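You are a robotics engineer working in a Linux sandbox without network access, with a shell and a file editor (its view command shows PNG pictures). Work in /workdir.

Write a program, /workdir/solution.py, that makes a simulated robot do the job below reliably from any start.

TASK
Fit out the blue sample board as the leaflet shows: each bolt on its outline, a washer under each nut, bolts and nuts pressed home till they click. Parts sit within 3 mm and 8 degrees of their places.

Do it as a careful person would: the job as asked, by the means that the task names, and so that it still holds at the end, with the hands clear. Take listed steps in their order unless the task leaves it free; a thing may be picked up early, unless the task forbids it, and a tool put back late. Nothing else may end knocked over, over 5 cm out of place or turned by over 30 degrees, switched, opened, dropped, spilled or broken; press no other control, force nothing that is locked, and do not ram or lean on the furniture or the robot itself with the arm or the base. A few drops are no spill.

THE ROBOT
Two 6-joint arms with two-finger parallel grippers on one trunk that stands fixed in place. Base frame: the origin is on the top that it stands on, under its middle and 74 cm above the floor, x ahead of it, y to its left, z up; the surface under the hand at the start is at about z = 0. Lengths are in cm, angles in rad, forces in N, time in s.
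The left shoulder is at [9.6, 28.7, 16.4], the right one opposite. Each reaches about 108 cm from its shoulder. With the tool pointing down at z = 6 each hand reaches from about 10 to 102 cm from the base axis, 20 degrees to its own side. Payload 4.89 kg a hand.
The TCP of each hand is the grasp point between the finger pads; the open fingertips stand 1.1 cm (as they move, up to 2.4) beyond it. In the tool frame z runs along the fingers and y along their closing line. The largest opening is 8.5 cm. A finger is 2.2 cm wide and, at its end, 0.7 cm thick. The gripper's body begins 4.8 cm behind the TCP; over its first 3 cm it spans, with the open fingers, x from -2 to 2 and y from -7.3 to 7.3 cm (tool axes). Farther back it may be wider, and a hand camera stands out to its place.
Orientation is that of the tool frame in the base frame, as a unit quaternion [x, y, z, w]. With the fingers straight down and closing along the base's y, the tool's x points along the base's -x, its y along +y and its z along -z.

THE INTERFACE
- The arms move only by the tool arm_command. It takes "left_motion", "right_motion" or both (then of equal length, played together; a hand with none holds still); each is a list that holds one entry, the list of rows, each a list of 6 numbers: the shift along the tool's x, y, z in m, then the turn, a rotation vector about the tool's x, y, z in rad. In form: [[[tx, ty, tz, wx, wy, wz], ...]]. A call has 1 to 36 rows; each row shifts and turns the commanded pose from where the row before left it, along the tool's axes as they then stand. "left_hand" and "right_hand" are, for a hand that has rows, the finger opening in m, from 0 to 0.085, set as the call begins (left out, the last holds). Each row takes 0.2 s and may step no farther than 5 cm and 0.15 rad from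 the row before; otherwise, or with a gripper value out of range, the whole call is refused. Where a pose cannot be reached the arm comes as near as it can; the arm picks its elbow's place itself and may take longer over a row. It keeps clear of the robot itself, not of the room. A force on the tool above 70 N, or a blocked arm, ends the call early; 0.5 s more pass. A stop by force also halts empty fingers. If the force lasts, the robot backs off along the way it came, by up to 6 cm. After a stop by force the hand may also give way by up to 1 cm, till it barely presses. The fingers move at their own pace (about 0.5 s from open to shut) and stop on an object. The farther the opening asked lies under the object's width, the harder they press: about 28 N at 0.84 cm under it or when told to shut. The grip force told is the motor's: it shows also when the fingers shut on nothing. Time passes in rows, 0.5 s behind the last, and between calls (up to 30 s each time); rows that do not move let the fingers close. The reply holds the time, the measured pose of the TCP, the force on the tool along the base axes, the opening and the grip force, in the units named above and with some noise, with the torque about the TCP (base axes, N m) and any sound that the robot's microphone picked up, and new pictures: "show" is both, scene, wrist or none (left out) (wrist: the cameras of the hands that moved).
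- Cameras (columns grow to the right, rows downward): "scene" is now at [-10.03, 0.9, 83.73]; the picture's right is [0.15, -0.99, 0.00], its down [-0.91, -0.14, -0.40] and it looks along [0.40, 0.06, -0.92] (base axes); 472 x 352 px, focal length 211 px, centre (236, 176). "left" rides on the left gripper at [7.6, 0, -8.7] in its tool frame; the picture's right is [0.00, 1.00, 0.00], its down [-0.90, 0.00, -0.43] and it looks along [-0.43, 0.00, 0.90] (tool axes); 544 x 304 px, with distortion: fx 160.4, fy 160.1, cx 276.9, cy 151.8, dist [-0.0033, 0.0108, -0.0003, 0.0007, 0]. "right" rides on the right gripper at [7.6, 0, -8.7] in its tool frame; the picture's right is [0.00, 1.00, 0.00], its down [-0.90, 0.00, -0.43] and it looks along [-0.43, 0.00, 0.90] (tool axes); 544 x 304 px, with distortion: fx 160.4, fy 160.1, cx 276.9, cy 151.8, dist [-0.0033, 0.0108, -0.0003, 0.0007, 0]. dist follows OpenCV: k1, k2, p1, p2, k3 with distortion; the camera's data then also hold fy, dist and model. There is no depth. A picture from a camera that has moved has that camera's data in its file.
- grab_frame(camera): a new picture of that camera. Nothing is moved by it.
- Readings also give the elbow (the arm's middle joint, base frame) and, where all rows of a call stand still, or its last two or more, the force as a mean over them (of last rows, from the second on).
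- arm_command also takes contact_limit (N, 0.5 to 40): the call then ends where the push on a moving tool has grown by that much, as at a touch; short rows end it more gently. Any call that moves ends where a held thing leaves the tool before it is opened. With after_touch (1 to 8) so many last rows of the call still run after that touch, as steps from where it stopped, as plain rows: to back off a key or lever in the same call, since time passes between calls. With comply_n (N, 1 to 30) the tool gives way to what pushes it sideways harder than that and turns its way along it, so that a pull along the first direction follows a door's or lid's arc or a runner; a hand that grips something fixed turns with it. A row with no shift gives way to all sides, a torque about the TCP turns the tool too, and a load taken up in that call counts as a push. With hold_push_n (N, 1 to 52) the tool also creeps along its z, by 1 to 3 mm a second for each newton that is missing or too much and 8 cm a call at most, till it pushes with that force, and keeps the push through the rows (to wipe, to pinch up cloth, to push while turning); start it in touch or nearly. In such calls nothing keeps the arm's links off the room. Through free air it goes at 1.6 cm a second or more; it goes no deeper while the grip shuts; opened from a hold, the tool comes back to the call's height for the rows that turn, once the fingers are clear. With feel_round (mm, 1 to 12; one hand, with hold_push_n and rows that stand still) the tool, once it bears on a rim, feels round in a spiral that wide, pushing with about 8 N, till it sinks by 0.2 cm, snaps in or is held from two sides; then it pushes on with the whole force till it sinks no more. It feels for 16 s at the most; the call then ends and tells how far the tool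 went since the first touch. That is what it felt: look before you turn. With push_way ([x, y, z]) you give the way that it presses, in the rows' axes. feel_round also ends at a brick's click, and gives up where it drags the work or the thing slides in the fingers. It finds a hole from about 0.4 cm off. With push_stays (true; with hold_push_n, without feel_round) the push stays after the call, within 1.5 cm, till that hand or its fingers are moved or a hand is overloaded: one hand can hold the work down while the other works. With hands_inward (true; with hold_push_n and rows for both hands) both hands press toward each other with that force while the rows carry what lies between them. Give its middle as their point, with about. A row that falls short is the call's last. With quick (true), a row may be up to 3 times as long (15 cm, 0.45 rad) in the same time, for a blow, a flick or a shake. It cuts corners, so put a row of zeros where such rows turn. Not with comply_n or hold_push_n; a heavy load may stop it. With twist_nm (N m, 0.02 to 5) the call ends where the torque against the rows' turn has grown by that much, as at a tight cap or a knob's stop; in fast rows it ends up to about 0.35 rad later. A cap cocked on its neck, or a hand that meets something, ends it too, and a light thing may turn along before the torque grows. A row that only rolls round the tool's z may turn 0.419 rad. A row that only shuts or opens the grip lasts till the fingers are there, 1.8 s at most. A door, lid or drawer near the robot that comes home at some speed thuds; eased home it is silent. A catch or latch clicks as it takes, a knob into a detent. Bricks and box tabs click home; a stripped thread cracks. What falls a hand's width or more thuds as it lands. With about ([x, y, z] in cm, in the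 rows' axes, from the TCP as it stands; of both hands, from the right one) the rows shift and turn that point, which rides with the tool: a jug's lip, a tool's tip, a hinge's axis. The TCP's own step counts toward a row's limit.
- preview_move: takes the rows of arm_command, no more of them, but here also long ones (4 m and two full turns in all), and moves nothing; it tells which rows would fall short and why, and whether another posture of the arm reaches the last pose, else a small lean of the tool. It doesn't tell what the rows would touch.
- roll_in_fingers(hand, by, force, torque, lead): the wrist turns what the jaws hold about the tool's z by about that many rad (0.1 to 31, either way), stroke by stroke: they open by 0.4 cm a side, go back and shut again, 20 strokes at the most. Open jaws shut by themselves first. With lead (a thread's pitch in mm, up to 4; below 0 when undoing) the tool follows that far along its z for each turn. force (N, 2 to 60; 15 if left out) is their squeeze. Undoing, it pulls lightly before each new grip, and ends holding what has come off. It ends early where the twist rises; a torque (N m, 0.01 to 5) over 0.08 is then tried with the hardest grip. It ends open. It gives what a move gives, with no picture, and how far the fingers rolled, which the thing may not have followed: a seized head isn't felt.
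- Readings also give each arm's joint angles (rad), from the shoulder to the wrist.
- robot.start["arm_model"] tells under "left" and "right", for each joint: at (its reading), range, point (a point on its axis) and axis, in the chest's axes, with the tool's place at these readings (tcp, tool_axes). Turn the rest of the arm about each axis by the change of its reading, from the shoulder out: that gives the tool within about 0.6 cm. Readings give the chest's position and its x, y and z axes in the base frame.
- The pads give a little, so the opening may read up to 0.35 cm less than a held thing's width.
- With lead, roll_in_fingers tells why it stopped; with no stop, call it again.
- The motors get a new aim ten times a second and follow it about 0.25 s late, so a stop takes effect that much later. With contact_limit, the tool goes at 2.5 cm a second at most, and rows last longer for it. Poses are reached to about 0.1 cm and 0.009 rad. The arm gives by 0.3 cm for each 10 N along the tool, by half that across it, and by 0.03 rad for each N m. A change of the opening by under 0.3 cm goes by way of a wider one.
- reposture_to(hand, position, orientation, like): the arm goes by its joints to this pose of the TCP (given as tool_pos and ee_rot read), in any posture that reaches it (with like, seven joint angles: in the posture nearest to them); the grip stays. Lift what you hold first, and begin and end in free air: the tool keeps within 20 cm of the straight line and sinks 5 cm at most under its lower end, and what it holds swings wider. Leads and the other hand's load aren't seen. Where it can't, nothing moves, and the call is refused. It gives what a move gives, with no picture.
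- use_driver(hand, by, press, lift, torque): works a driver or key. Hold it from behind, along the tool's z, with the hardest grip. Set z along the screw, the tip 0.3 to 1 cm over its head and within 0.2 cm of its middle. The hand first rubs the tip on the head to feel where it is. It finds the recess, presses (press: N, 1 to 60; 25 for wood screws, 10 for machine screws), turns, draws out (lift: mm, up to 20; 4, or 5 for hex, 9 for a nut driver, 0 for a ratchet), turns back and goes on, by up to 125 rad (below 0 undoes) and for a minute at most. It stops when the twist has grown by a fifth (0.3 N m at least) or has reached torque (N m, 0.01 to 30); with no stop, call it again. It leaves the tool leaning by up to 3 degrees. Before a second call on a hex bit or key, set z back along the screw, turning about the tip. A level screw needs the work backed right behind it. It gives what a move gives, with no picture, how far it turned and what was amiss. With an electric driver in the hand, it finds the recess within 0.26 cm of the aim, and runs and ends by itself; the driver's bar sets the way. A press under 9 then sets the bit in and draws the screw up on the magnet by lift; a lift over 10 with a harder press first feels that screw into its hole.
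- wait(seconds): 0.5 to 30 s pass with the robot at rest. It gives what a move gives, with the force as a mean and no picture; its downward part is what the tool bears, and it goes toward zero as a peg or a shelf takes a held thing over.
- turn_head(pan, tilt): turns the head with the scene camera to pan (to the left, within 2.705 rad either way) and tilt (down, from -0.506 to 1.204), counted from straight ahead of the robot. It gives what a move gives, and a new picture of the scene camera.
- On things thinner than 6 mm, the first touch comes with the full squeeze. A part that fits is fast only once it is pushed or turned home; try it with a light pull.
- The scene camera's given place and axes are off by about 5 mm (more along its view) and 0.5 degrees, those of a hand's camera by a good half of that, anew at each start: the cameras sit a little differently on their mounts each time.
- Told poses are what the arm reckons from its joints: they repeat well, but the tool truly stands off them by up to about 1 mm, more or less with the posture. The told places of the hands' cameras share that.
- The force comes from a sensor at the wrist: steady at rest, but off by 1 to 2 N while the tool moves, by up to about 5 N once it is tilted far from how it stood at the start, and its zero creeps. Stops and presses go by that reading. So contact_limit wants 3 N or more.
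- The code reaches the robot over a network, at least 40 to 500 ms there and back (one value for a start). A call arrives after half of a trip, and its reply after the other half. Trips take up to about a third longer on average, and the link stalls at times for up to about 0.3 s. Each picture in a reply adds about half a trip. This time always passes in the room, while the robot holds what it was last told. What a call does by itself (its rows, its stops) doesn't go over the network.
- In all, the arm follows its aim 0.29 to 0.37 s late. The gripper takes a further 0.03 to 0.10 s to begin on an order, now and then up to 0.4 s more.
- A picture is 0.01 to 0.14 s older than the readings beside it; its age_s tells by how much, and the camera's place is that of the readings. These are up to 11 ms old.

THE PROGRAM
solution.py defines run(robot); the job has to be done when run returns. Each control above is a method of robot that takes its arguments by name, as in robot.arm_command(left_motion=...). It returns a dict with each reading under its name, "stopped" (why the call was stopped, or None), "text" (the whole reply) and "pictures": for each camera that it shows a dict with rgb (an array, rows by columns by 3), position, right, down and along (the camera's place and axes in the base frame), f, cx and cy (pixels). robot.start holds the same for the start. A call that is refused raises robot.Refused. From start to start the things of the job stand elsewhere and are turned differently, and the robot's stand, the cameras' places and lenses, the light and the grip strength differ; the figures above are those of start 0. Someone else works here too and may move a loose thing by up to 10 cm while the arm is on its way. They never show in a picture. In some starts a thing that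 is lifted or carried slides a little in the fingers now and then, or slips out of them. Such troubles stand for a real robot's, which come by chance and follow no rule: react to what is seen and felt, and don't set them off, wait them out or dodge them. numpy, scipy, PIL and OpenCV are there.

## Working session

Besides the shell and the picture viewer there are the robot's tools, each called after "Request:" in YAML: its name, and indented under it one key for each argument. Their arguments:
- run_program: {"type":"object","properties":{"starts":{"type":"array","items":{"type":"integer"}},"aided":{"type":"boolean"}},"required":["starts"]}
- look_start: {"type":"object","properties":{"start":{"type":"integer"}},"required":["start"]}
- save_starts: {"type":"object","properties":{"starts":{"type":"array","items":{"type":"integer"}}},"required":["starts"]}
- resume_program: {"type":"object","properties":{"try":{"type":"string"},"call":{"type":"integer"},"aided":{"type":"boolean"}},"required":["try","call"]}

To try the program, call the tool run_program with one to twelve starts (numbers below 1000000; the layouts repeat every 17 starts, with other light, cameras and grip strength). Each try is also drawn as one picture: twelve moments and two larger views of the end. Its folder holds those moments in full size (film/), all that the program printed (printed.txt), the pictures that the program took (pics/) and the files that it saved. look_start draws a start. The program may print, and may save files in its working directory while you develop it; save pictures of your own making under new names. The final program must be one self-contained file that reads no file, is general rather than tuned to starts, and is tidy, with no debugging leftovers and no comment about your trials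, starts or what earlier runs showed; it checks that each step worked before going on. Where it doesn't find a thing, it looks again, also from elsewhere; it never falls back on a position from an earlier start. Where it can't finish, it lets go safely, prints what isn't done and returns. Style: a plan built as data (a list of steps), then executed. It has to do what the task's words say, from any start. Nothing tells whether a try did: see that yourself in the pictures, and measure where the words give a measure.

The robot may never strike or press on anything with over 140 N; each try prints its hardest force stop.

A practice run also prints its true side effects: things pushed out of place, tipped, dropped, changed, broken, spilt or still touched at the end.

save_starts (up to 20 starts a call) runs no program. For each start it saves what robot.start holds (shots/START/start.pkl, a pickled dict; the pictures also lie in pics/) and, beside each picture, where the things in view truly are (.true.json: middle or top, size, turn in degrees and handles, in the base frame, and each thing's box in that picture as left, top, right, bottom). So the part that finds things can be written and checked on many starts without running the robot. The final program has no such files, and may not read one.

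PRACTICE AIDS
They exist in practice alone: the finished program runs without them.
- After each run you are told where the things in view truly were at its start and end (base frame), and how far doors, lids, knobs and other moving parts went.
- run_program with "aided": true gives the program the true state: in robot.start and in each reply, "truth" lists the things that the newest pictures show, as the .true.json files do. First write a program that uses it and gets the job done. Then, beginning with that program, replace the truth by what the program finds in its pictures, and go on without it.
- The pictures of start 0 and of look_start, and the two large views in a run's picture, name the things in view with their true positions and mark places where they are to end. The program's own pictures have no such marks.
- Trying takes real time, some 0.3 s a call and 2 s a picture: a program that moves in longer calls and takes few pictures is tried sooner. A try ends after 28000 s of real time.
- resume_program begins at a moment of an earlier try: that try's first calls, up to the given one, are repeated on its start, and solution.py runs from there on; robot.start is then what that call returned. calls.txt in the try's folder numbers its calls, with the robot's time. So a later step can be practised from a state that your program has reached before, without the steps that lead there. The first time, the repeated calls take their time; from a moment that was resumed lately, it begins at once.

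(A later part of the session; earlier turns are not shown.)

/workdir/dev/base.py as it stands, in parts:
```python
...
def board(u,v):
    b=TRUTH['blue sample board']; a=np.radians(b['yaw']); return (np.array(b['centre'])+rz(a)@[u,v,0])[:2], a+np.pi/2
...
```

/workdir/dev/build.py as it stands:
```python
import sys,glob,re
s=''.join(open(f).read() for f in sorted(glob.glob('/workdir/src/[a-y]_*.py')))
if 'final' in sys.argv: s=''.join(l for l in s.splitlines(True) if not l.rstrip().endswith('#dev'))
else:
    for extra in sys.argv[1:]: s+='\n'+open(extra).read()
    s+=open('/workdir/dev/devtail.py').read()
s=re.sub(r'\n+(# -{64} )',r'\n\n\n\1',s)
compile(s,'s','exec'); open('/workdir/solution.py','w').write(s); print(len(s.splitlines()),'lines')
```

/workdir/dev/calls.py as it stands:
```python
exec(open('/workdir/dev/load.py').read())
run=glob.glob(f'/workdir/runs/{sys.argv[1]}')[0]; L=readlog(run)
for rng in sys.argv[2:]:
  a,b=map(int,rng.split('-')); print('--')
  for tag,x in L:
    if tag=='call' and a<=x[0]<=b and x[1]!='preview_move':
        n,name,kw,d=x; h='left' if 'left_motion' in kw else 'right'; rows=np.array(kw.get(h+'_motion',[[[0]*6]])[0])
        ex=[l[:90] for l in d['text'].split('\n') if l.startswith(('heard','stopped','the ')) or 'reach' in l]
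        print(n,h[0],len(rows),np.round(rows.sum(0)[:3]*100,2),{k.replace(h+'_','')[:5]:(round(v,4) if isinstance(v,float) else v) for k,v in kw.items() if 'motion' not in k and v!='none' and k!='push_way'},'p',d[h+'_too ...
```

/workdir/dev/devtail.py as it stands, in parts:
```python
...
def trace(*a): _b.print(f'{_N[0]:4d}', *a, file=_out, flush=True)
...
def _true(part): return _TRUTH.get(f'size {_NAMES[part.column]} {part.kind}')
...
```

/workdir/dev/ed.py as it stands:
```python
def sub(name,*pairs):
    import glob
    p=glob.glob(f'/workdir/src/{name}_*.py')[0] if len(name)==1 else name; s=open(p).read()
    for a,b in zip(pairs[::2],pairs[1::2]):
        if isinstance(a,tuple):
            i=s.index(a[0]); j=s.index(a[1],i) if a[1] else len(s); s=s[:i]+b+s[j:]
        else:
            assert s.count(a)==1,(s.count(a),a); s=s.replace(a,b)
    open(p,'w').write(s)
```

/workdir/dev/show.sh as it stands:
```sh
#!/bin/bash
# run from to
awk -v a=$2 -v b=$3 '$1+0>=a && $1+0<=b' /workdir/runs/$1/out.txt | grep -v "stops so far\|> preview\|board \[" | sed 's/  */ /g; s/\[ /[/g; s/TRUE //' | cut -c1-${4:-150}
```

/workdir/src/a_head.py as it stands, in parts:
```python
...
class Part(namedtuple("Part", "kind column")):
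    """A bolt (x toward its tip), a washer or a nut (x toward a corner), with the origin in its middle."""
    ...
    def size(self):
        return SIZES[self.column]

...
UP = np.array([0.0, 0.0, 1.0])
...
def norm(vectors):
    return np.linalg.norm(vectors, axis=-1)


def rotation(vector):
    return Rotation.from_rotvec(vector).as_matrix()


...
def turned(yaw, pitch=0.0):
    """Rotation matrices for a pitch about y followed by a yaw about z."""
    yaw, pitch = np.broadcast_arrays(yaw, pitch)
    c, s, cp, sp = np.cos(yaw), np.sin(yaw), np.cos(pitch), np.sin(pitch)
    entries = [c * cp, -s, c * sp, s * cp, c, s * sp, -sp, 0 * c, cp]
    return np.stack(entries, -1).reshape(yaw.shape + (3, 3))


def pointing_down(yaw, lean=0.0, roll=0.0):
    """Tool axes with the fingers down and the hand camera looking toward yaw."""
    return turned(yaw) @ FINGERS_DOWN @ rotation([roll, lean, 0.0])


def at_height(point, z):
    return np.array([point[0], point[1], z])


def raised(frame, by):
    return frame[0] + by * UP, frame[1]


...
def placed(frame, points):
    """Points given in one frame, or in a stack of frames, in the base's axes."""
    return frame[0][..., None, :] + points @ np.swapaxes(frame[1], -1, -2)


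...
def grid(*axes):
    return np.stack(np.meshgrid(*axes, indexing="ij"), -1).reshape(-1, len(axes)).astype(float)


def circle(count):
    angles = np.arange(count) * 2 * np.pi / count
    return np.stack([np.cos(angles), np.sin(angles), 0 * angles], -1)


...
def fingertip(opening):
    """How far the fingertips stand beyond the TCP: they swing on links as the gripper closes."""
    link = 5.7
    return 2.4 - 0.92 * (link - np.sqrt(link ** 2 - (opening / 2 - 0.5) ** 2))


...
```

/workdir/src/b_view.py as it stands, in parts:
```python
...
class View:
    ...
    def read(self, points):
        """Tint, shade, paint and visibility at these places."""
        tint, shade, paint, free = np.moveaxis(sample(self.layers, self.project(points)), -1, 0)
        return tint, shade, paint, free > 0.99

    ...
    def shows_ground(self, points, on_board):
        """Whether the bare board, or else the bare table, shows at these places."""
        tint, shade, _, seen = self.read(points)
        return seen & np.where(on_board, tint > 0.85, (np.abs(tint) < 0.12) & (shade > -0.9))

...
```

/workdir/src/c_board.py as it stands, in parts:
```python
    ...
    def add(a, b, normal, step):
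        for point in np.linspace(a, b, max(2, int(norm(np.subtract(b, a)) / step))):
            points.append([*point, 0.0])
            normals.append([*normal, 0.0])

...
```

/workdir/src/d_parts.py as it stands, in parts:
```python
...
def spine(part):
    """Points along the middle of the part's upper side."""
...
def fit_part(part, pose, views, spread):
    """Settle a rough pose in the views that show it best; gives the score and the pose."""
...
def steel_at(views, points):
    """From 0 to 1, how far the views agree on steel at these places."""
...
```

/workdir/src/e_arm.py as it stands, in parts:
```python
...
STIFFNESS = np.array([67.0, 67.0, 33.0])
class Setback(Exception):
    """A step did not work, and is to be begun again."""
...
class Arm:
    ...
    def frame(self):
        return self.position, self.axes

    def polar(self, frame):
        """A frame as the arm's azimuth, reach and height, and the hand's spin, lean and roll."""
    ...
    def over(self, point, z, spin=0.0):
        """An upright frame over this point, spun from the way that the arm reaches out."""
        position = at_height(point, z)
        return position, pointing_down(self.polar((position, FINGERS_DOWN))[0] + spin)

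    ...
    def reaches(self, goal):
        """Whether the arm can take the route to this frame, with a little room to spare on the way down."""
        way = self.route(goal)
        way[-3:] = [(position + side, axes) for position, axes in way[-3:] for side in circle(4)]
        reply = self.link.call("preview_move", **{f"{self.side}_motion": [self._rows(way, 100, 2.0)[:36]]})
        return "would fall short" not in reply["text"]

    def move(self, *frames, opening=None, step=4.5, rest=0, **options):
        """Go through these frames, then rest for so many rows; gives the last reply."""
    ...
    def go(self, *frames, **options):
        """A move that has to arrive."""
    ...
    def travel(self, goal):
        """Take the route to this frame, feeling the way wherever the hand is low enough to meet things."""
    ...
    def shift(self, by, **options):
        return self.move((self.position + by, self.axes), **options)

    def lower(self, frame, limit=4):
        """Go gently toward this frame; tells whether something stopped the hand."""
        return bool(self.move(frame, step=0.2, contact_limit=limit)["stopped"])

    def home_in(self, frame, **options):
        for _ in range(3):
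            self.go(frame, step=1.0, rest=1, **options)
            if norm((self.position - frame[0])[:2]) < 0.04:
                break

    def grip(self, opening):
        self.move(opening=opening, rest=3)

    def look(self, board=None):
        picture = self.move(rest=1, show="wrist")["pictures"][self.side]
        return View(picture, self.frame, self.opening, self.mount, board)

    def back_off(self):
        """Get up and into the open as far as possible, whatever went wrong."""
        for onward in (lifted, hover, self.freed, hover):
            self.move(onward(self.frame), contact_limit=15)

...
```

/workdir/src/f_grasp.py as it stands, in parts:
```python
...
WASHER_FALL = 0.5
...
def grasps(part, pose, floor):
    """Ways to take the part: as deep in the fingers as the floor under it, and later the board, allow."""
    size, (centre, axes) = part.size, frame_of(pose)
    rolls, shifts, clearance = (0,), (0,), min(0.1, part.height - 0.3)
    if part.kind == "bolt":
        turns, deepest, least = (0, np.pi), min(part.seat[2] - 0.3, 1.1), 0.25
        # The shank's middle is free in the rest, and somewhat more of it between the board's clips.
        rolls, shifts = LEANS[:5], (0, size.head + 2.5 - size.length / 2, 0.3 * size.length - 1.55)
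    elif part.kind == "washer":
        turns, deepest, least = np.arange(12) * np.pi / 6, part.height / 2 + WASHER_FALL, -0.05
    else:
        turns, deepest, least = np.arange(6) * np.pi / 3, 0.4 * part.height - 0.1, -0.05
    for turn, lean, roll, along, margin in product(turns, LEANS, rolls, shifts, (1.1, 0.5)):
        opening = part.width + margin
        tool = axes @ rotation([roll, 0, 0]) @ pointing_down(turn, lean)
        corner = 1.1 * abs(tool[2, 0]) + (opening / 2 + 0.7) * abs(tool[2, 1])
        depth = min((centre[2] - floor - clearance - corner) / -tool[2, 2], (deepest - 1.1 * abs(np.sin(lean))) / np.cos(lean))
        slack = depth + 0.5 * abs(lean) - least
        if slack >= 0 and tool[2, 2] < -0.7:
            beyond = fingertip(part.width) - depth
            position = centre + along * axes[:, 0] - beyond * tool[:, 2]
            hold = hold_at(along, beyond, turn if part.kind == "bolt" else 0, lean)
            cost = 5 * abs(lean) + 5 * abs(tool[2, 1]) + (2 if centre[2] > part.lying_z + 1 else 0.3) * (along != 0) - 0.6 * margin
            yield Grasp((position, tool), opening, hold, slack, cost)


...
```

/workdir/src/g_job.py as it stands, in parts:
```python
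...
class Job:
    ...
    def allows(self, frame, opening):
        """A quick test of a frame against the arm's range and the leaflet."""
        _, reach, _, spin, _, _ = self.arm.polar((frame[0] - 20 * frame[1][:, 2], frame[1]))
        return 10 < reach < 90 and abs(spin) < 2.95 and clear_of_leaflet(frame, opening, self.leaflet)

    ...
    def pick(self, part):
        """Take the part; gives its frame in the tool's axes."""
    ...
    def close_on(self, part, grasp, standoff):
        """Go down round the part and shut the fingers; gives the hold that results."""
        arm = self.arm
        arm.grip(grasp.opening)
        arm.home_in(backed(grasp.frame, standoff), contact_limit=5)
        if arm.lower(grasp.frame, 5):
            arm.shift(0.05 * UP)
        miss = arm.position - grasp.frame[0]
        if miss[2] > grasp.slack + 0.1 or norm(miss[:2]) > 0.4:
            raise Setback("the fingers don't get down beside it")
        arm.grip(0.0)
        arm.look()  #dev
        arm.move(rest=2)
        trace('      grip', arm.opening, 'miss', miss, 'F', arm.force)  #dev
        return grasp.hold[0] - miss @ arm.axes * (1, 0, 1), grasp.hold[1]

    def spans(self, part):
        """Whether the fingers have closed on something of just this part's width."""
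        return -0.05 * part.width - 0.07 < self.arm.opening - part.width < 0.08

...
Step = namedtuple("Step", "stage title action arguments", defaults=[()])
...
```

View /workdir/v/a.png

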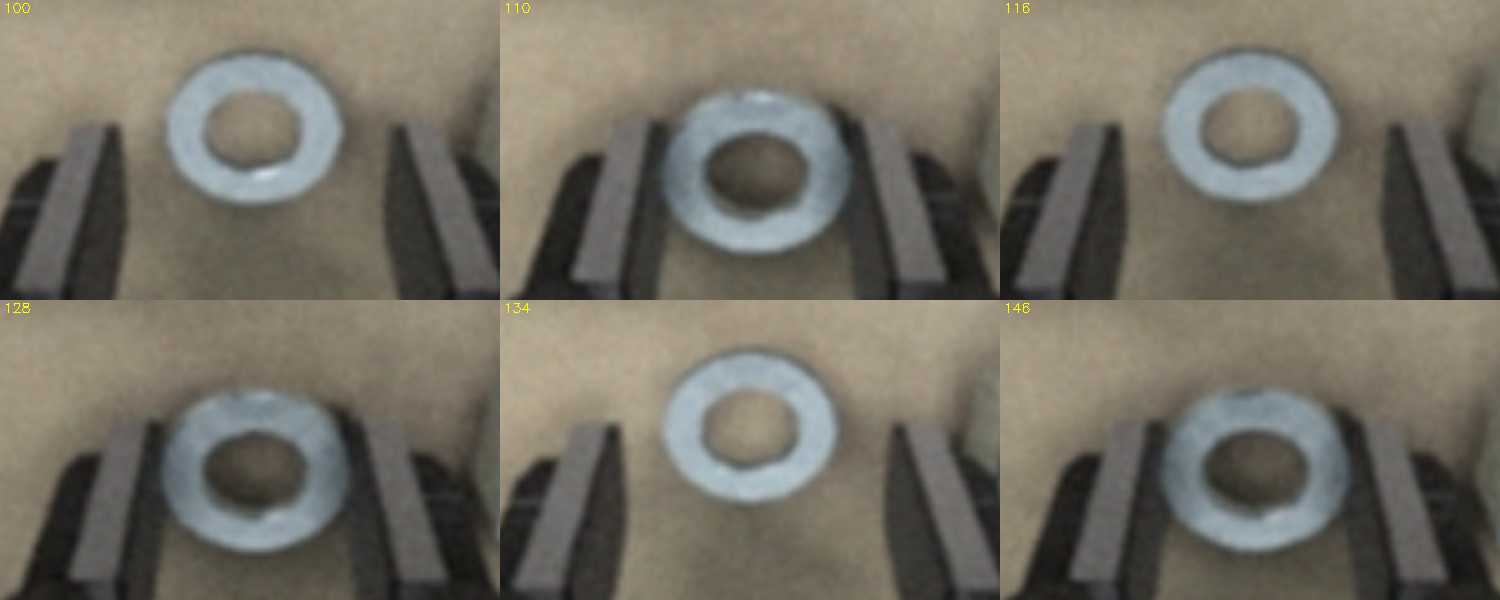

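```bash
cd /workdir && cat > dev/x5.py <<'E'
# dev only: lay washers on the floor and try ways of closing on them
_CAP = [900]
def _lay(self, part):
    hold = self.pick(part); arm = self.arm
    views = self.surveys[0]
    cand = grid(np.arange(32, 47, 2.), np.arange(-44, -12, 2.), [0])
    ring = np.vstack([circle(12) * r for r in (1, 2.5, 4, 5.5)])
    spot = max(cand, key=lambda c: np.any([v.shows_ground(c + ring, False) for v in views], 0).mean() - 9 * any(norm(c - o) < 5 for o in _spots) - 9 * (arm.polar(arm.over(c, 0))[1] < 28) - 9 * (c[0] > self.leaflet[0] - 4 and c[1] > -30))
    _spots.append(spot)
    p, a = arm.over(spot, 0); frame = (spot + part.height / 2 * UP - a @ hold[0] + 0.55 * UP, a)
    arm.travel(raised(frame, 1)); arm.lower(frame); arm.grip(part.width + 1.1); self.carried = None
    # press, under, lean, distance from the low corner
    modes = [(0, 0.08, 0, 0), (3, 0.1, 0, 0), (12, 0.12, 0, 0), (25, 0.25, 0, 0), (0, 0.15, 0.15, 0.3), (0, 0.25, 0.3, 0.2), (0, 0.15, -0.2, 0.25), (0, 0.25, 0.08, 0.3), (0, 0.25, 0.5, 0.12)]
    k0 = int(self.board[0] * 100)
    for k in range(9 if part.column == 0 else 5):
        push, under, lean, d = modes[(k0 + k) % 9]
        arm.travel(raised(frame, 1.3)); view = arm.look(self.board); 
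        score, pose = fit_part(part, np.array([*spot[:2], part.height / 2, 0, 0]), [view], (0.4, 0.4, 0, 0, 0))
        b = a @ rotation([0, lean, 0])
        goal = (at_height(pose, 0) - b @ (-(1.1 - d) * np.sign(lean), 0, fingertip(part.width)) + d * abs(np.sin(lean)) * UP, b)
        arm.home_in(raised(goal, 0.6)); arm.grip(part.width + 0.5); unloaded = arm.force; arm.lower(raised(goal, -0.6), 4); arm.move(rest=3)
        z0 = arm.position[2]; miss = (arm.position - goal[0]) @ a
        if push: arm.shift(-push / STIFFNESS[2] * UP, rest=3)
        l0 = (arm.force - unloaded)[2]; z1 = arm.position[2] - z0
        r = arm.move(opening=part.width - under, rest=4)
        o1, f1, l1 = arm.opening, r[arm.side + '_grasp_force'], (arm.force - unloaded)[2]
        arm.shift(1.0 * UP, rest=2); arm.shift((4, 0, 0)); r = arm.shift((-4, 0, 0), rest=2); arm.look()
        trace('      RESULT', part.size.name, (push, under, lean, d), 'miss', miss, f'z1 {z1:.2f} load {l0:.0f} {l1:.0f} open', round(o1 - part.width, 2), f1, '->', round(arm.opening - part.width, 2), r[arm.side + '_grasp_force'], 'z', _true(part)['centre'][2], _true(part)['tilt'])
        arm.go((at_height(arm.position, z0 + 0.1), b), rest=1); arm.grip(part.width + 1.1); spot = at_height(_true(part)['centre'], 0); frame = (at_height(spot, frame[0][2]), a)
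    arm.back_off()
_spots = []
PLAN = PLAN[:3] + [Step('w', f'lay {c}', _lay, (Part('washer', c),)) for c in (1, 0)]
ATTEMPTS, PASSES = 1, 1
E
python3 dev/build.py dev/x5.py
```

```text
1637 lines
```

Request:
run_program:
  starts: [9,12,0]
  aided: true

```text
start 9: the program ran to its end; ended at 336 s after 182 calls; force stops 0; side effects: none; picture: runs/017_start9/film.png
truly, at the start (base frame, cm): blue sample board middle [33.5, 3.0, 2.7], turned -90.0 degrees; size ten washer middle [45.3, -37.0, 2.7], turned -94.0 degrees; size twelve washer middle [46.1, -27.5, 2.7], turned -94.0 degrees; size sixteen washer middle [45.0, -41.8, 2.8], turned -94.0 degrees; size twenty washer middle [46.5, -22.7, 2.8], turned -94.0 degrees; size twenty-four washer middle [45.7, -32.3, 2.8], turned -94.0 degrees; size ten bolt middle [34.7, 39.6, 2.3], turned -85.0 degrees; size twelve nut middle [48.3, -47.8, 0.5], turned 3.0 degrees; size twelve bolt middle [47.8, 44.6, 0.8], turned -32.0 degrees; size twenty nut middle [32.4, -18.2, 0.8], turned -63.0 degrees; size twenty bolt middle [46.7, 23.4, 1.3], turned -96.0 degrees; size twenty-four nut middle [17.0, -1.8, 1.0], turned 113.0 degrees; size twenty-four bolt middle [47.1, 32.2, 1.7], turned -121.0 degrees; leaflet middle [61.4, 3.0, 13.3], turned -90.0 degrees; washer board middle [45.7, -32.3, 1.6], turned -94.0 degrees; pivot nut middle [46.7, 48.8, 0.7], turned -65.0 degrees
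truly, at the end (base frame, cm): blue sample board middle [33.5, 3.0, 2.7], turned -90.0 degrees; size ten washer middle [45.4, -37.0, 2.7], turned -95.0 degrees; size twelve washer middle [33.8, -27.9, 0.1], turned -9.0 degrees; size sixteen washer middle [45.0, -41.8, 2.8], turned -94.0 degrees; size twenty washer middle [46.5, -22.7, 2.8], turned -94.0 degrees; size twenty-four washer middle [45.7, -32.3, 2.8], turned -94.0 degrees; size ten nut middle [33.5, -23.1, 0.4], turned -164.0 degrees; size ten bolt middle [34.7, 39.6, 2.3], turned -85.0 degrees; size twelve nut middle [48.3, -47.8, 0.5], turned 3.0 degrees; size twelve bolt middle [47.8, 44.6, 0.8], turned -32.0 degrees; size sixteen bolt middle [24.2, 41.6, 1.0], turned 158.0 degrees; size twenty nut middle [32.4, -18.2, 0.8], turned -63.0 degrees; size twenty bolt middle [46.7, 23.4, 1.3], turned -96.0 degrees; size twenty-four nut middle [17.0, -1.8, 1.0], turned 113.0 degrees; size twenty-four bolt middle [47.1, 32.2, 1.7], turned -121.0 degrees; washer board middle [45.7, -32.3, 1.6], turned -94.0 degrees

start 12: the program ran to its end; ended at 638 s after 314 calls; force stops 0; side effects: none; picture: runs/017_start12/film.png
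truly, at the start (base frame, cm): blue sample board middle [20.1, 7.7, 2.7], turned -90.0 degrees; size ten washer middle [39.0, -23.3, 2.7], turned -89.0 degrees; size twelve washer middle [38.8, -13.7, 2.7], turned -89.0 degrees; size sixteen washer middle [39.1, -28.1, 2.8], turned -89.0 degrees; size twenty washer middle [38.7, -8.9, 2.8], turned -89.0 degrees; size twenty-four washer middle [38.9, -18.5, 2.8], turned -89.0 degrees; size ten bolt middle [33.6, 48.6, 2.3], turned -81.0 degrees; size twelve bolt middle [42.1, 44.6, 0.8], turned -73.0 degrees; size sixteen nut middle [55.1, -29.0, 0.7], turned 26.0 degrees; size twenty nut middle [42.6, -43.4, 0.8], turned -146.0 degrees; size twenty bolt middle [35.9, 33.8, 3.1], turned -81.0 degrees; size twenty-four nut middle [22.6, -18.4, 1.0], turned -142.0 degrees; size twenty-four bolt middle [21.9, 40.7, 1.7], turned -16.0 degrees; leaflet middle [54.7, -1.4, 13.3], turned -94.0 degrees; washer board middle [38.9, -18.5, 1.6], turned -89.0 degrees; bolt rest middle [34.4, 43.4, 2.2], turned -81.0 degrees
truly, at the end (base frame, cm): blue sample board middle [20.1, 7.7, 2.7], turned -90.0 degrees; size ten washer middle [43.9, -35.1, 0.1], turned -155.0 degrees; size twelve washer middle [38.1, -41.6, 0.1], turned 161.0 degrees; size sixteen washer middle [39.1, -28.1, 2.8], turned -89.0 degrees; size twenty washer middle [38.7, -8.9, 2.8], turned -89.0 degrees; size twenty-four washer middle [38.9, -18.5, 2.8], turned -89.0 degrees; size ten bolt middle [33.6, 48.6, 2.3], turned -81.0 degrees; size twelve bolt middle [42.1, 44.6, 0.8], turned -73.0 degrees; size sixteen bolt middle [20.2, 51.4, 1.0], turned 82.0 degrees; size twenty nut middle [41.2, -50.0, 0.8], turned -140.0 degrees; size twenty bolt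 middle [35.9, 33.8, 3.1], turned -81.0 degrees; size twenty-four nut middle [22.6, -18.4, 1.0], turned -142.0 degrees; size twenty-four bolt middle [21.9, 40.7, 1.7], turned -16.0 degrees; washer board middle [38.9, -18.5, 1.6], turned -89.0 degrees; leaflet middle [54.7, -1.4, 13.3], turned -94.0 degrees

start 0: the program ran to its end; ended at 538 s after 324 calls; force stops 0; side effects: none; picture: runs/017_start0/film.png
truly, at the start (base frame, cm): blue sample board middle [28.5, 8.0, 2.7], turned -90.0 degrees; size ten washer middle [35.0, -28.6, 2.7], turned -90.0 degrees; size twelve washer middle [35.0, -19.0, 2.7], turned -90.0 degrees; size sixteen washer middle [35.0, -33.4, 2.8], turned -90.0 degrees; size twenty washer middle [35.0, -14.2, 2.8], turned -90.0 degrees; size twenty-four washer middle [35.0, -23.8, 2.8], turned -90.0 degrees; size sixteen nut middle [42.8, 0.2, 0.7], turned 87.0 degrees; size twenty nut middle [13.0, -2.7, 0.8], turned 167.0 degrees; size twenty-four nut middle [46.9, -35.0, 1.0], turned -149.0 degrees; size twenty-four bolt middle [43.2, 23.7, 1.7], turned 1.0 degrees; leaflet middle [56.7, 8.7, 13.3], turned -90.0 degrees; washer board middle [35.0, -23.8, 1.6], turned -90.0 degrees; pivot washer middle [38.5, 62.4, 2.8], turned -90.0 degrees; bolt rest middle [30.3, 39.3, 2.2], turned -91.0 degrees; pivot washer middle [38.5, 67.8, 2.8], turned -90.0 degrees; washer board middle [38.5, 70.5, 1.6], turned -90.0 degrees
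truly, at the end (base frame, cm): blue sample board middle [28.5, 8.0, 2.7], turned -90.0 degrees; size ten washer middle [41.9, -39.7, 0.1], turned 164.0 degrees; size twelve washer middle [37.9, -43.6, 0.1], turned 152.0 degrees; size sixteen washer middle [35.0, -33.4, 2.8], turned -90.0 degrees; size twenty washer middle [35.0, -14.2, 2.8], turned -90.0 degrees; size twenty-four washer middle [35.0, -23.8, 2.8], turned -90.0 degrees; size ten bolt middle [30.4, 44.6, 2.3], turned -91.0 degrees; size twelve bolt middle [19.8, 36.0, 0.8], turned -66.0 degrees; size sixteen nut middle [42.8, 0.2, 0.7], turned 87.0 degrees; size sixteen bolt middle [27.0, 55.5, 1.0], turned -48.0 degrees; size twenty nut middle [13.0, -2.7, 0.8], turned 167.0 degrees; size twenty bolt middle [16.5, 29.8, 1.3], turned 100.0 degrees; size twenty-four nut middle [46.9, -35.0, 1.0], turned -149.0 degrees; size twenty-four bolt middle [43.2, 23.7, 1.7], turned 1.0 degrees; washer board middle [35.0, -23.8, 1.6], turned -90.0 degrees; tube carton lid middle [30.2, -77.8, 2.7], turned -90.0 degrees
```

```bash
cd /workdir && grep -h "RESULT" runs/017*/out.txt | sed 's/  */ /g; s/\[ /[/g; s/ washer//' | cut -d' ' -f4- | sort | cut -c1-130 | head -60; grep "PRINT" runs/017*/out.txt | grep -v "Not done" | cut -c10-120
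```

```text
M10 (0, 0.08, 0, 0) miss [0.01 -0.03 -0.01] z1 0.00 load -0 1 open -0.01 0.1 -> -0.01 0.0 z 1.0 0
M10 (0, 0.08, 0, 0) miss [0.02 0.01 -0.03] z1 0.00 load -0 1 open -0.04 0.5 -> -0.04 0.0 z 0.1 0
M10 (0, 0.15, -0.2, 0.25) miss [-0. 0.01 -0.01] z1 0.00 load 1 2 open -0.08 1.6 -> -0.15 0.0 z 0.1 0
M10 (0, 0.15, -0.2, 0.25) miss [-0.04 -0.02 -0.01] z1 0.00 load 1 2 open -0.08 1.6 -> -0.16 0.1 z 0.1 0
M10 (0, 0.15, 0.15, 0.3) miss [-0.02 0.02 -0.01] z1 0.00 load 1 2 open -0.13 1.4 -> -0.15 0.1 z 0.1 0
M10 (0, 0.15, 0.15, 0.3) miss [-0.03 0.04 -0.02] z1 0.00 load 0 3 open -0.12 1.6 -> -0.2 0.0 z 0.1 0
M10 (0, 0.25, 0.08, 0.3) miss [0.02 0. -0.05] z1 0.00 load -0 4 open -0.25 0.1 -> -0.25 0.0 z 0.1 0
M10 (0, 0.25, 0.08, 0.3) miss [0.05 0.03 -0.02] z1 0.00 load 0 4 open -0.24 0.5 -> -0.24 0.0 z 0.1 0
M10 (0, 0.25, 0.3, 0.2) miss [-0.01 0. -0.01] z1 0.00 load 1 3 open -0.2 1.1 -> -0.24 0.1 z 0.1 0
M10 (0, 0.25, 0.3, 0.2) miss [0.02 0. -0. ] z1 0.00 load 0 2 open -0.25 0.5 -> -0.27 0.0 z 0.1 0
M10 (0, 0.25, 0.5, 0.12) miss [-0.05 0.01 -0.01] z1 0.00 load 0 2 open -0.13 1.1 -> -0.25 0.1 z 0.1 0
M10 (0, 0.25, 0.5, 0.12) miss [0.03 0.01 -0.01] z1 0.00 load 0 5 open -0.24 0.2 -> -0.24 0.0 z 0.1 0
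M10 (12, 0.12, 0, 0) miss [-0.04 -0.01 -0. ] z1 0.00 load 12 12 open -0.08 1.5 -> -0.12 0.2 z 0.1 0
M10 (12, 0.12, 0, 0) miss [0.04 -0.03 -0.02] z1 -0.01 load 12 13 open -0.01 2.1 -> -0.08 0.0 z 0.1 0
M10 (25, 0.25, 0, 0) miss [-0.01 -0.02 -0. ] z1 -0.01 load 20 23 open -0.16 5.1 -> -0.28 0.1 z 0.1 0
M10 (25, 0.25, 0, 0) miss [0. -0. -0.03] z1 -0.01 load 21 28 open -0.15 3.8 -> -0.27 0.1 z 0.1 0
M10 (3, 0.1, 0, 0) miss [-0.02 0.03 -0.01] z1 -0.01 load 3 4 open -0.12 1.2 -> -0.12 0.1 z 0.1 0
M10 (3, 0.1, 0, 0) miss [-0.04 -0.04 -0.02] z1 -0.01 load 3 3 open -0.01 1.2 -> -0.08 0.1 z 0.1 0
M12 (0, 0.08, 0, 0) miss [-0.02 -0.01 0. ] z1 0.00 load 1 3 open 0.0 0.9 -> 0.0 0.6 z 1.1 0
M12 (0, 0.08, 0, 0) miss [-0.04 -0.01 0. ] z1 0.00 load 0 1 open 0.0 2.2 -> 0.0 2.6 z 1.0 0
M12 (0, 0.15, -0.2, 0.25) miss [-0. -0.03 0.02] z1 0.00 load 0 1 open 0.0 3.0 -> 0.0 3.2 z 1.0 0
M12 (0, 0.15, -0.2, 0.25) miss [-0.01 -0.01 -0.01] z1 0.00 load 0 2 open -0.07 1.6 -> -0.07 1.6 z 1.1 0
M12 (0, 0.15, -0.2, 0.25) miss [-0.03 -0.01 -0.01] z1 0.00 load 1 0 open 0.0 3.1 -> 0.0 3.1 z 1.0 0
M12 (0, 0.15, 0.15, 0.3) miss [-0.02 -0.02 -0. ] z1 0.00 load 1 3 open -0.05 1.3 -> -0.17 0.0 z 0.1 0
M12 (0, 0.25, 0.08, 0.3) miss [-0. -0.03 0.01] z1 0.00 load 0 6 open -0.17 2.7 -> -0.24 0.1 z 0.1 0
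M12 (0, 0.25, 0.08, 0.3) miss [-0.08 0.02 0.01] z1 0.00 load 0 6 open -0.24 0.7 -> -0.24 0.0 z 0.1 0
M12 (0, 0.25, 0.3, 0.2) miss [-0.02 0.04 -0. ] z1 0.00 load 1 3 open -0.07 4.3 -> -0.12 2.6 z 1.0 2
M12 (0, 0.25, 0.3, 0.2) miss [-0.03 0.02 0.01] z1 0.00 load 0 3 open -0.12 2.8 -> -0.24 0.1 z 0.1 0
M12 (0, 0.25, 0.3, 0.2) miss [0. 0.02 -0. ] z1 0.00 load 0 2 open -0.05 4.4 -> -0.24 0.0 z 0.1 0
M12 (0, 0.25, 0.5, 0.12) miss [0.02 0.04 0.01] z1 0.00 load 0 2 open -0.05 4.3 -> -0.24 0.0 z 0.1 0
M12 (0, 0.25, 0.5, 0.12) miss [0.03 -0.01 -0.01] z1 0.00 load 0 3 open -0.08 4.6 -> -0.24 0.0 z 0.1 0
M12 (12, 0.12, 0, 0) miss [-0.05 -0.04 0. ] z1 -0.02 load 9 12 open 0.0 3.0 -> 0.0 3.0 z 0.8 3
M12 (25, 0.25, 0, 0) miss [-0.04 0.03 0. ] z1 -0.02 load 22 26 open -0.05 5.7 -> -0.05 6.2 z 0.3 0
start0/out.txt: 324 PRINT The board is fitted out.
start12/out.txt: 314 PRINT The board is fitted out.
start9/out.txt: 169 PRINT lay 0: the right arm was stopped
```

```bash
cd /workdir && dev/show.sh 017_start9 150 170 200 | tail -8; python3 dev/calls.py 017_start9 163-169 | cut -c1-200; python3 dev/calls.py 016_start3 265-268 | cut -c1-200;  python3 dev/calls.py 016_start8 248-250 | cut -c1-200
```

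```text
 152 candidate 0.72 0.72 rival 0.68 [45.43 -37.06 2.5 0. 0. ] err [0.13 -0.06 -0.2 ] yaw 0 tilt 0
 155 grasp right 1.01 [-0.22 37.43 4.28 -1.35 0. 0. ] 3.1 [0. 0. 1.78] 0 -22.42
 158 exact 0.80 [45.37 -37.05 2.58 0. 0. ] err [0.07 -0.05 -0.12] yaw 0 tilt 0
 166 grip 1.96 miss [-0.01 -0.06 0.04] F [0.5 -1. 0.1]
 169 PRINT lay 0: the right arm was stopped
--
163 r 6 [-0.04 -0.06  1.04] {'conta': 5} p [45.36, -37.11, 4.4] F [0.1, -0.9, 0.0] T [0.13, 0.0, 0.0] o 3.12 0.1 
164 r 3 [0. 0. 0.] {'hand': 0.0} p [45.36, -37.1, 4.39] F [0.4, -1.0, 0.1] T [0.15, 0.05, -0.01] o 1.96 28.8 
165 r 1 [0. 0. 0.] {'show': 'wrist'} p [45.36, -37.1, 4.39] F [0.3, -1.1, 0.1] T [0.16, 0.04, -0.01] o 1.96 28.9 
166 r 2 [0. 0. 0.] {} p [45.36, -37.1, 4.39] F [0.5, -1.0, 0.1] T [0.14, 0.06, -0.01] o 1.96 28.8 
167 r 2 [ 0.02 -0.   -7.11] {'conta': 12} p [45.31, -37.07, 11.54] F [0.1, -0.5, -0.5] T [0.07, 0.0, -0.01] o 1.96 29.1 
168 r 16 [18.46  5.13  0.1 ] {} p [34.09, -20.01, 11.41] F [0.9, -0.8, 0.0] T [0.12, 0.13, -0.01] o 1.96 29.0 
169 r 3 [0.02 0.02 7.94] {'conta': 8} p [34.07, -20.06, 4.0] F [0.1, -0.6, 1.5] T [0.1, -0.02, -0.01] o 1.96 29.1 ['stopped in row 3 (right hand): touch; the ']
--
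265 r 2 [0. 0. 0.] {} p [37.93, -36.29, 4.41] F [0.1, -0.5, 0.2] T [0.12, 0.01, 0.01] o 1.93 43.8 
266 r 2 [-0.03  0.   -7.09] {'conta': 12} p [37.85, -36.26, 11.51] F [-0.1, -0.7, -0.2] T [0.14, -0.01, -0.03] o 1.93 44.2 
267 r 9 [ 1.64  6.28 -0.  ] {} p [40.15, -29.97, 11.48] F [-0.1, -0.9, -0.3] T [0.16, -0.03, 0.02] o 1.93 44.6 
268 r 3 [ 0.07 -0.05  8.08] {'conta': 8} p [40.08, -30.05, 4.26] F [-0.3, -0.2, 2.1] T [0.04, -0.01, 0.01] o 1.93 44.2 ['stopped in row 3 (right hand): touch; the ']
--
248 r 2 [ 0.01  0.02 -7.09] {'conta': 12} p [37.38, -35.6, 11.49] F [-0.1, 0.1, 0.1] T [-0.03, -0.01, -0.02] o 1.96 24.5 
249 r 13 [-5.06  1.68 -0.01] {} p [39.97, -30.05, 11.52] F [-0.2, 0.0, 0.8] T [0.01, -0.04, 0.0] o 1.96 24.8 
250 r 3 [-0.03  0.02  8.09] {'conta': 8} p [40.08, -30.06, 3.91] F [-0.5, 0.5, 2.0] T [-0.05, -0.04, 0.02] o 1.96 24.7 ['stopped in row 3 (right hand): touch; the ']
```

```bash
cd /workdir && cat > /tmp/e.py <<'E'
exec(open('/workdir/dev/ed.py').read())
sub('f','''    rolls, shifts, clearance = (0,), (0,), min(0.1, part.height - 0.3)
''','''    rolls, shifts, clearance = (0,), (0,), 0.1
''',
'''        turns, deepest, least = np.arange(12) * np.pi / 6, part.height / 2 + WASHER_FALL, -0.05
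''','''        # Beside a washer that lies flat, the fingertips have to feel for the floor.
        turns, deepest, least, clearance = np.arange(12) * np.pi / 6, part.height / 2 + WASHER_FALL, -0.15, -0.3
''')
sub('g',('        if arm.lower(grasp.frame, 5):','    def spans('),
'''        touched = arm.lower(grasp.frame, 4.5)
        miss = arm.position - grasp.frame[0]
        if miss[2] > grasp.slack + 0.1 or norm(miss[:2]) > 0.4 + 0.4 * miss[2]:
            raise Setback("the fingers don't get down beside it")
        hold = grasp.hold[0] - miss @ arm.axes * (1, 0, 1), grasp.hold[1]
        if touched and part.height < 0.3:
            self.pinch(part, hold)
        else:
            arm.move(opening=part.width - 1.0, rest=5)
        trace('      grip', arm.opening, 'miss', miss, 'F', arm.force, touched)  #dev
        return hold

    def pinch(self, part, hold):
        """Lift a thin washer off its floor with hardly any squeeze: with more, the rounded fingertips ride over it."""
        arm = self.arm
        arm.grip(part.width + 0.45)
        arm.grip(part.width - 0.08)
        arm.shift(3 * UP, step=1.0)
        held = steel_at([arm.look()], placed(arm.frame, placed(hold, spine(part)))).mean()
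        trace('      pinched', held, arm.opening, _true(part))  #dev
        if held < 0.4:
            raise Setback("it stayed behind")

'''),
E
python3 /tmp/e.py
cat > dev/x6.py <<'E'
# dev only: put parts in awkward places, then recover for real
_CAP = [1300]
_place = Job.place; _rng = []; _slipped = set()
def _slip(self, part, hold):
    if not _rng: _rng.append(np.random.default_rng(int(self.board[0] * 1000)))
    r, arm = _rng[0], self.arm
    if part in _slipped: return _place(self, part, hold)
    _slipped.add(part); views = self.surveys[0]; opts = []
    for k, (n, half, far) in enumerate((((1, 0), 10, 16.5), ((-1, 0), 10, 16.5), ((0, 1), 16.5, 10), ((0, -1), 16.5, 10))):
        n3 = turned(self.board[3]) @ (*n, 0); t3 = np.cross(UP, n3)
        for s in np.arange(5 - half, half - 4.9, 2):
            e = at_height(self.board, 0) + far * n3 + s * t3
            pts = np.array([e + a * n3 + b * t3 for a in range(1, 9) for b in range(-5, 6)])
            bare = np.any([v.shows_ground(pts, False) for v in views], 0).mean()
            for flip in (0, np.pi):
                axes = turned(np.arctan2(t3[1], t3[0]) + flip) @ hold[1].T
                c = e + (part.width / 2 + 2.2) * n3 + (part.size.flats * 0.58 if part.kind == 'bolt' else part.height / 2 + (0.55 if part.kind == 'washer' else 0.1)) * UP
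                f = (c - axes @ hold[0], axes); g = (at_height(e + (part.width + 5) * n3, 2.7), pointing_down(np.arctan2(t3[1], t3[0]) + flip))
                if bare > 0.9 and self.allows(f, part.width + 1) and self.allows(g, 0): opts.append((r.random(), f, g, n3))
    for _, f, g, n3 in sorted(opts, key=lambda o: o[0])[:6]:
        if arm.reaches(f) and arm.reaches(g): break
    else: return _place(self, part, hold)
    arm.travel(raised(f, 1)); arm.lower(f); arm.grip(part.width + 0.7); self.carried = None; self.strays[part] = arm.position; arm.back_off(); arm.grip(0)
    if part.kind != 'washer' or r.random() < 0.3:
        arm.travel(g); arm.move((g[0] - 5 * n3, g[1]), step=0.3, contact_limit=3 + 2 * (part.column > 2)); arm.shift(0.5 * n3)
    raise Setback("SLIP edge")
Job.place = _slip
PLAN = [s for s in PLAN if not s.arguments or not isinstance(s.arguments[0], Part) or s.arguments[0].column in {'bolt': (0, 2, 4), 'washer': (0, 1), 'nut': (0, 1)}[s.arguments[0].kind]]
ATTEMPTS, PASSES = 5, 1
E
python3 dev/build.py dev/x6.py
```

```text
1646 lines
```

Request:
run_program:
  starts: [20,22,25,30]
  aided: true

```text
start 20: the program ran to its end; ended at 2794 s after 1301 calls; force stops 0; side effects: none; picture: runs/018_start20/film.png
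truly, at the start (base frame, cm): blue sample board middle [33.5, 3.0, 2.7], turned -90.0 degrees; size ten washer middle [37.9, -36.3, 2.7], turned -79.0 degrees; size twelve washer middle [36.0, -26.9, 2.7], turned -79.0 degrees; size sixteen washer middle [38.8, -41.0, 2.8], turned -79.0 degrees; size twenty washer middle [35.1, -22.1, 2.8], turned -79.0 degrees; size twenty-four washer middle [37.0, -31.6, 2.8], turned -79.0 degrees; size ten nut middle [46.9, -22.6, 0.4], turned 129.0 degrees; size ten bolt middle [35.5, 40.1, 2.3], turned -90.0 degrees; size twelve bolt middle [29.9, 21.7, 0.8], turned -96.0 degrees; size sixteen nut middle [56.4, -23.9, 0.7], turned 65.0 degrees; size sixteen bolt middle [41.1, 46.9, 1.0], turned 180.0 degrees; size twenty nut middle [15.2, -3.5, 0.8], turned -127.0 degrees; size twenty bolt middle [46.3, 30.7, 1.3], turned -88.0 degrees; size twenty-four nut middle [17.0, -18.7, 1.0], turned -112.0 degrees; size twenty-four bolt middle [27.1, 44.0, 1.7], turned 171.0 degrees; leaflet middle [61.4, 3.0, 13.3], turned -90.0 degrees
truly, at the end (base frame, cm): blue sample board middle [33.8, 3.0, 2.7], turned -90.0 degrees; size ten washer middle [21.6, 14.6, 0.1], turned -110.0 degrees; size twelve washer middle [28.8, 9.5, 2.2], turned 104.0 degrees; size twenty washer middle [35.1, -22.1, 2.8], turned -79.0 degrees; size twenty-four washer middle [37.0, -31.6, 2.8], turned -79.0 degrees; size ten nut middle [46.9, -22.6, 0.4], turned 129.0 degrees; size ten bolt middle [35.8, 15.7, 3.3], turned -91.0 degrees; size twelve nut middle [28.8, 9.5, 2.9], turned -151.0 degrees; size twelve bolt middle [29.9, 21.7, 0.8], turned -96.0 degrees; size sixteen nut middle [56.4, -23.9, 0.7], turned 65.0 degrees; size sixteen bolt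 middle [36.4, 3.3, 3.8], turned -90.0 degrees; size twenty nut middle [15.2, -3.5, 0.8], turned -127.0 degrees; size twenty bolt middle [46.3, 30.7, 1.3], turned -88.0 degrees; size twenty-four nut middle [17.0, -18.7, 1.0], turned -112.0 degrees; size twenty-four bolt middle [37.6, -9.2, 4.4], turned -80.0 degrees; bolt rest middle [35.8, 34.9, 2.2], turned -91.0 degrees

start 22: the program ran to its end; ended at 2389 s after 1301 calls; force stops 0; side effects: none; picture: runs/018_start22/film.png
truly, at the start (base frame, cm): blue sample board middle [25.1, 2.5, 2.7], turned -4.0 degrees; size ten washer middle [38.4, -34.6, 2.7], turned -77.0 degrees; size twelve washer middle [36.4, -25.3, 2.7], turned -77.0 degrees; size sixteen washer middle [39.5, -39.3, 2.8], turned -77.0 degrees; size twenty washer middle [35.3, -20.6, 2.8], turned -77.0 degrees; size twenty-four washer middle [37.4, -30.0, 2.8], turned -77.0 degrees; size ten bolt middle [35.4, 40.5, 2.3], turned -94.0 degrees; size twelve bolt middle [26.9, 39.1, 0.8], turned -160.0 degrees; size sixteen nut middle [48.5, -42.3, 0.7], turned -10.0 degrees; size sixteen bolt middle [33.9, 49.9, 1.0], turned -58.0 degrees; size twenty nut middle [48.5, -28.3, 0.8], turned -91.0 degrees; size twenty bolt middle [22.5, 26.3, 1.3], turned 88.0 degrees; size twenty-four nut middle [25.9, -34.3, 1.0], turned 24.0 degrees; size twenty-four bolt middle [44.2, 21.8, 1.7], turned 168.0 degrees; leaflet middle [60.1, 0.4, 13.3], turned -94.0 degrees; washer board middle [37.4, -30.0, 1.6], turned -77.0 degrees
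truly, at the end (base frame, cm): blue sample board middle [25.0, 2.4, 2.7], turned -4.0 degrees; size sixteen washer middle [39.5, -39.3, 2.8], turned -77.0 degrees; size twenty washer middle [35.3, -20.6, 2.8], turned -77.0 degrees; size twenty-four washer middle [37.4, -30.0, 2.8], turned -77.0 degrees; size ten bolt middle [12.5, 5.3, 3.3], turned 176.0 degrees; size twelve bolt middle [26.9, 39.1, 0.8], turned -160.0 degrees; size sixteen nut middle [48.5, -42.3, 0.7], turned -10.0 degrees; size sixteen bolt middle [24.9, 5.0, 3.7], turned 176.0 degrees; size twenty nut middle [48.5, -28.3, 0.8], turned -91.0 degrees; size twenty bolt middle [22.5, 26.3, 1.3], turned 88.0 degrees; size twenty-four nut middle [25.9, -34.3, 1.0], turned 24.0 degrees; size twenty-four bolt middle [37.4, 5.3, 4.4], turned 174.0 degrees; washer board middle [37.4, -30.0, 1.6], turned -77.0 degrees; tube carton lid middle [35.2, -82.8, 2.7], turned -90.0 degrees; long divider middle [24.5, -84.0, 3.0], turned -90.0 degrees; short divider middle [15.5, -77.6, 3.0], turned 0.0 degrees

start 25: the program ran to its end; ended at 1650 s after 897 calls; force stops 0; side effects: none; picture: runs/018_start25/film.png
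truly, at the start (base frame, cm): blue sample board middle [31.9, 2.5, 2.7], turned -91.0 degrees; size twenty washer middle [35.5, -21.3, 2.8], turned -83.0 degrees; size twenty-four washer middle [36.8, -30.8, 2.8], turned -83.0 degrees; size twelve bolt middle [45.6, 18.1, 0.8], turned 7.0 degrees; size sixteen bolt middle [45.1, 48.6, 1.0], turned -62.0 degrees; size twenty nut middle [57.6, -29.6, 0.8], turned -134.0 degrees; size twenty bolt middle [24.5, 35.2, 1.3], turned 14.0 degrees; size twenty-four bolt middle [47.2, 36.0, 1.7], turned -52.0 degrees; leaflet middle [59.9, -1.2, 13.3], turned -92.0 degrees; washer board middle [36.8, -30.8, 1.6], turned -83.0 degrees; bolt rest middle [33.8, 34.7, 2.2], turned -92.0 degrees
truly, at the end (base frame, cm): blue sample board middle [31.9, 2.5, 2.7], turned -91.0 degrees; size ten washer middle [27.0, 15.3, 2.2], turned 98.0 degrees; size twelve washer middle [27.0, 9.1, 2.2], turned -51.0 degrees; size twenty-four washer middle [36.8, -30.8, 2.8], turned -83.0 degrees; size ten nut middle [27.1, 15.3, 2.7], turned 29.0 degrees; size ten bolt middle [34.0, 15.2, 3.3], turned -91.0 degrees; size twelve nut middle [27.0, 9.1, 2.9], turned 89.0 degrees; size twelve bolt middle [45.6, 18.1, 0.8], turned 7.0 degrees; size sixteen nut middle [9.3, -21.2, 0.7], turned 105.0 degrees; size sixteen bolt middle [34.5, 2.8, 3.7], turned -91.0 degrees; size twenty nut middle [57.6, -29.6, 0.8], turned -134.0 degrees; size twenty bolt middle [24.5, 35.2, 1.3], turned 14.0 degrees; size twenty-four nut middle [19.0, -36.9, 1.0], turned -106.0 degrees; size twenty-four bolt middle [35.6, -9.6, 4.4], turned -91.0 degrees; leaflet middle [59.9, -1.2, 13.3], turned -92.0 degrees; bolt rest middle [33.8, 34.6, 2.2], turned -93.0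 degrees

start 30: the program ran to its end; ended at 2968 s after 1242 calls; force stops 0; side effects: none; picture: runs/018_start30/film.png
truly, at the start (base frame, cm): blue sample board middle [32.4, 3.2, 2.7], turned -89.0 degrees; size twenty washer middle [38.1, -19.6, 2.8], turned -87.0 degrees; size twenty-four washer middle [38.6, -29.2, 2.8], turned -87.0 degrees; size ten nut middle [49.5, -47.9, 0.4], turned -173.0 degrees; size ten bolt middle [35.7, 40.0, 2.3], turned -91.0 degrees; size twelve nut middle [45.6, -3.9, 0.5], turned 28.0 degrees; size twelve bolt middle [43.4, 44.4, 0.8], turned -168.0 degrees; size twenty nut middle [11.5, -21.1, 0.8], turned -138.0 degrees; size twenty bolt middle [25.3, 25.7, 1.3], turned -152.0 degrees; size twenty-four nut middle [28.8, -26.9, 1.0], turned -41.0 degrees; size twenty-four bolt middle [23.6, 37.2, 1.7], turned 80.0 degrees; leaflet middle [61.4, 3.0, 13.3], turned -90.0 degrees; bolt rest middle [35.7, 34.7, 2.2], turned -91.0 degrees; washer board middle [38.6, -29.2, 1.6], turned -87.0 degrees; pivot washer middle [43.5, 57.4, 2.8], turned -90.0 degrees
truly, at the end (base frame, cm): blue sample board middle [25.6, 1.6, 2.7], turned -89.0 degrees; size ten washer middle [20.3, 14.2, 2.2], turned 137.0 degrees; size twelve washer middle [20.4, 8.0, 2.2], turned 99.0 degrees; size sixteen washer middle [39.0, -38.8, 2.8], turned -87.0 degrees; size twenty washer middle [38.1, -19.6, 2.8], turned -87.0 degrees; size twenty-four washer middle [38.6, -29.2, 2.8], turned -87.0 degrees; size ten nut middle [49.5, -47.9, 0.4], turned -173.0 degrees; size ten bolt middle [27.2, 14.3, 3.3], turned -89.0 degrees; size twelve nut middle [20.4, 8.0, 2.9], turned -28.0 degrees; size twelve bolt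 middle [43.4, 44.4, 0.8], turned -168.0 degrees; size sixteen nut middle [11.9, -29.1, 0.7], turned -104.0 degrees; size sixteen bolt middle [28.2, 1.9, 3.7], turned -89.0 degrees; size twenty nut middle [11.5, -21.1, 0.8], turned -138.0 degrees; size twenty bolt middle [25.3, 25.7, 1.3], turned -152.0 degrees; size twenty-four nut middle [28.8, -26.9, 1.0], turned -41.0 degrees; size twenty-four bolt middle [29.7, -10.4, 4.4], turned -89.0 degrees
```

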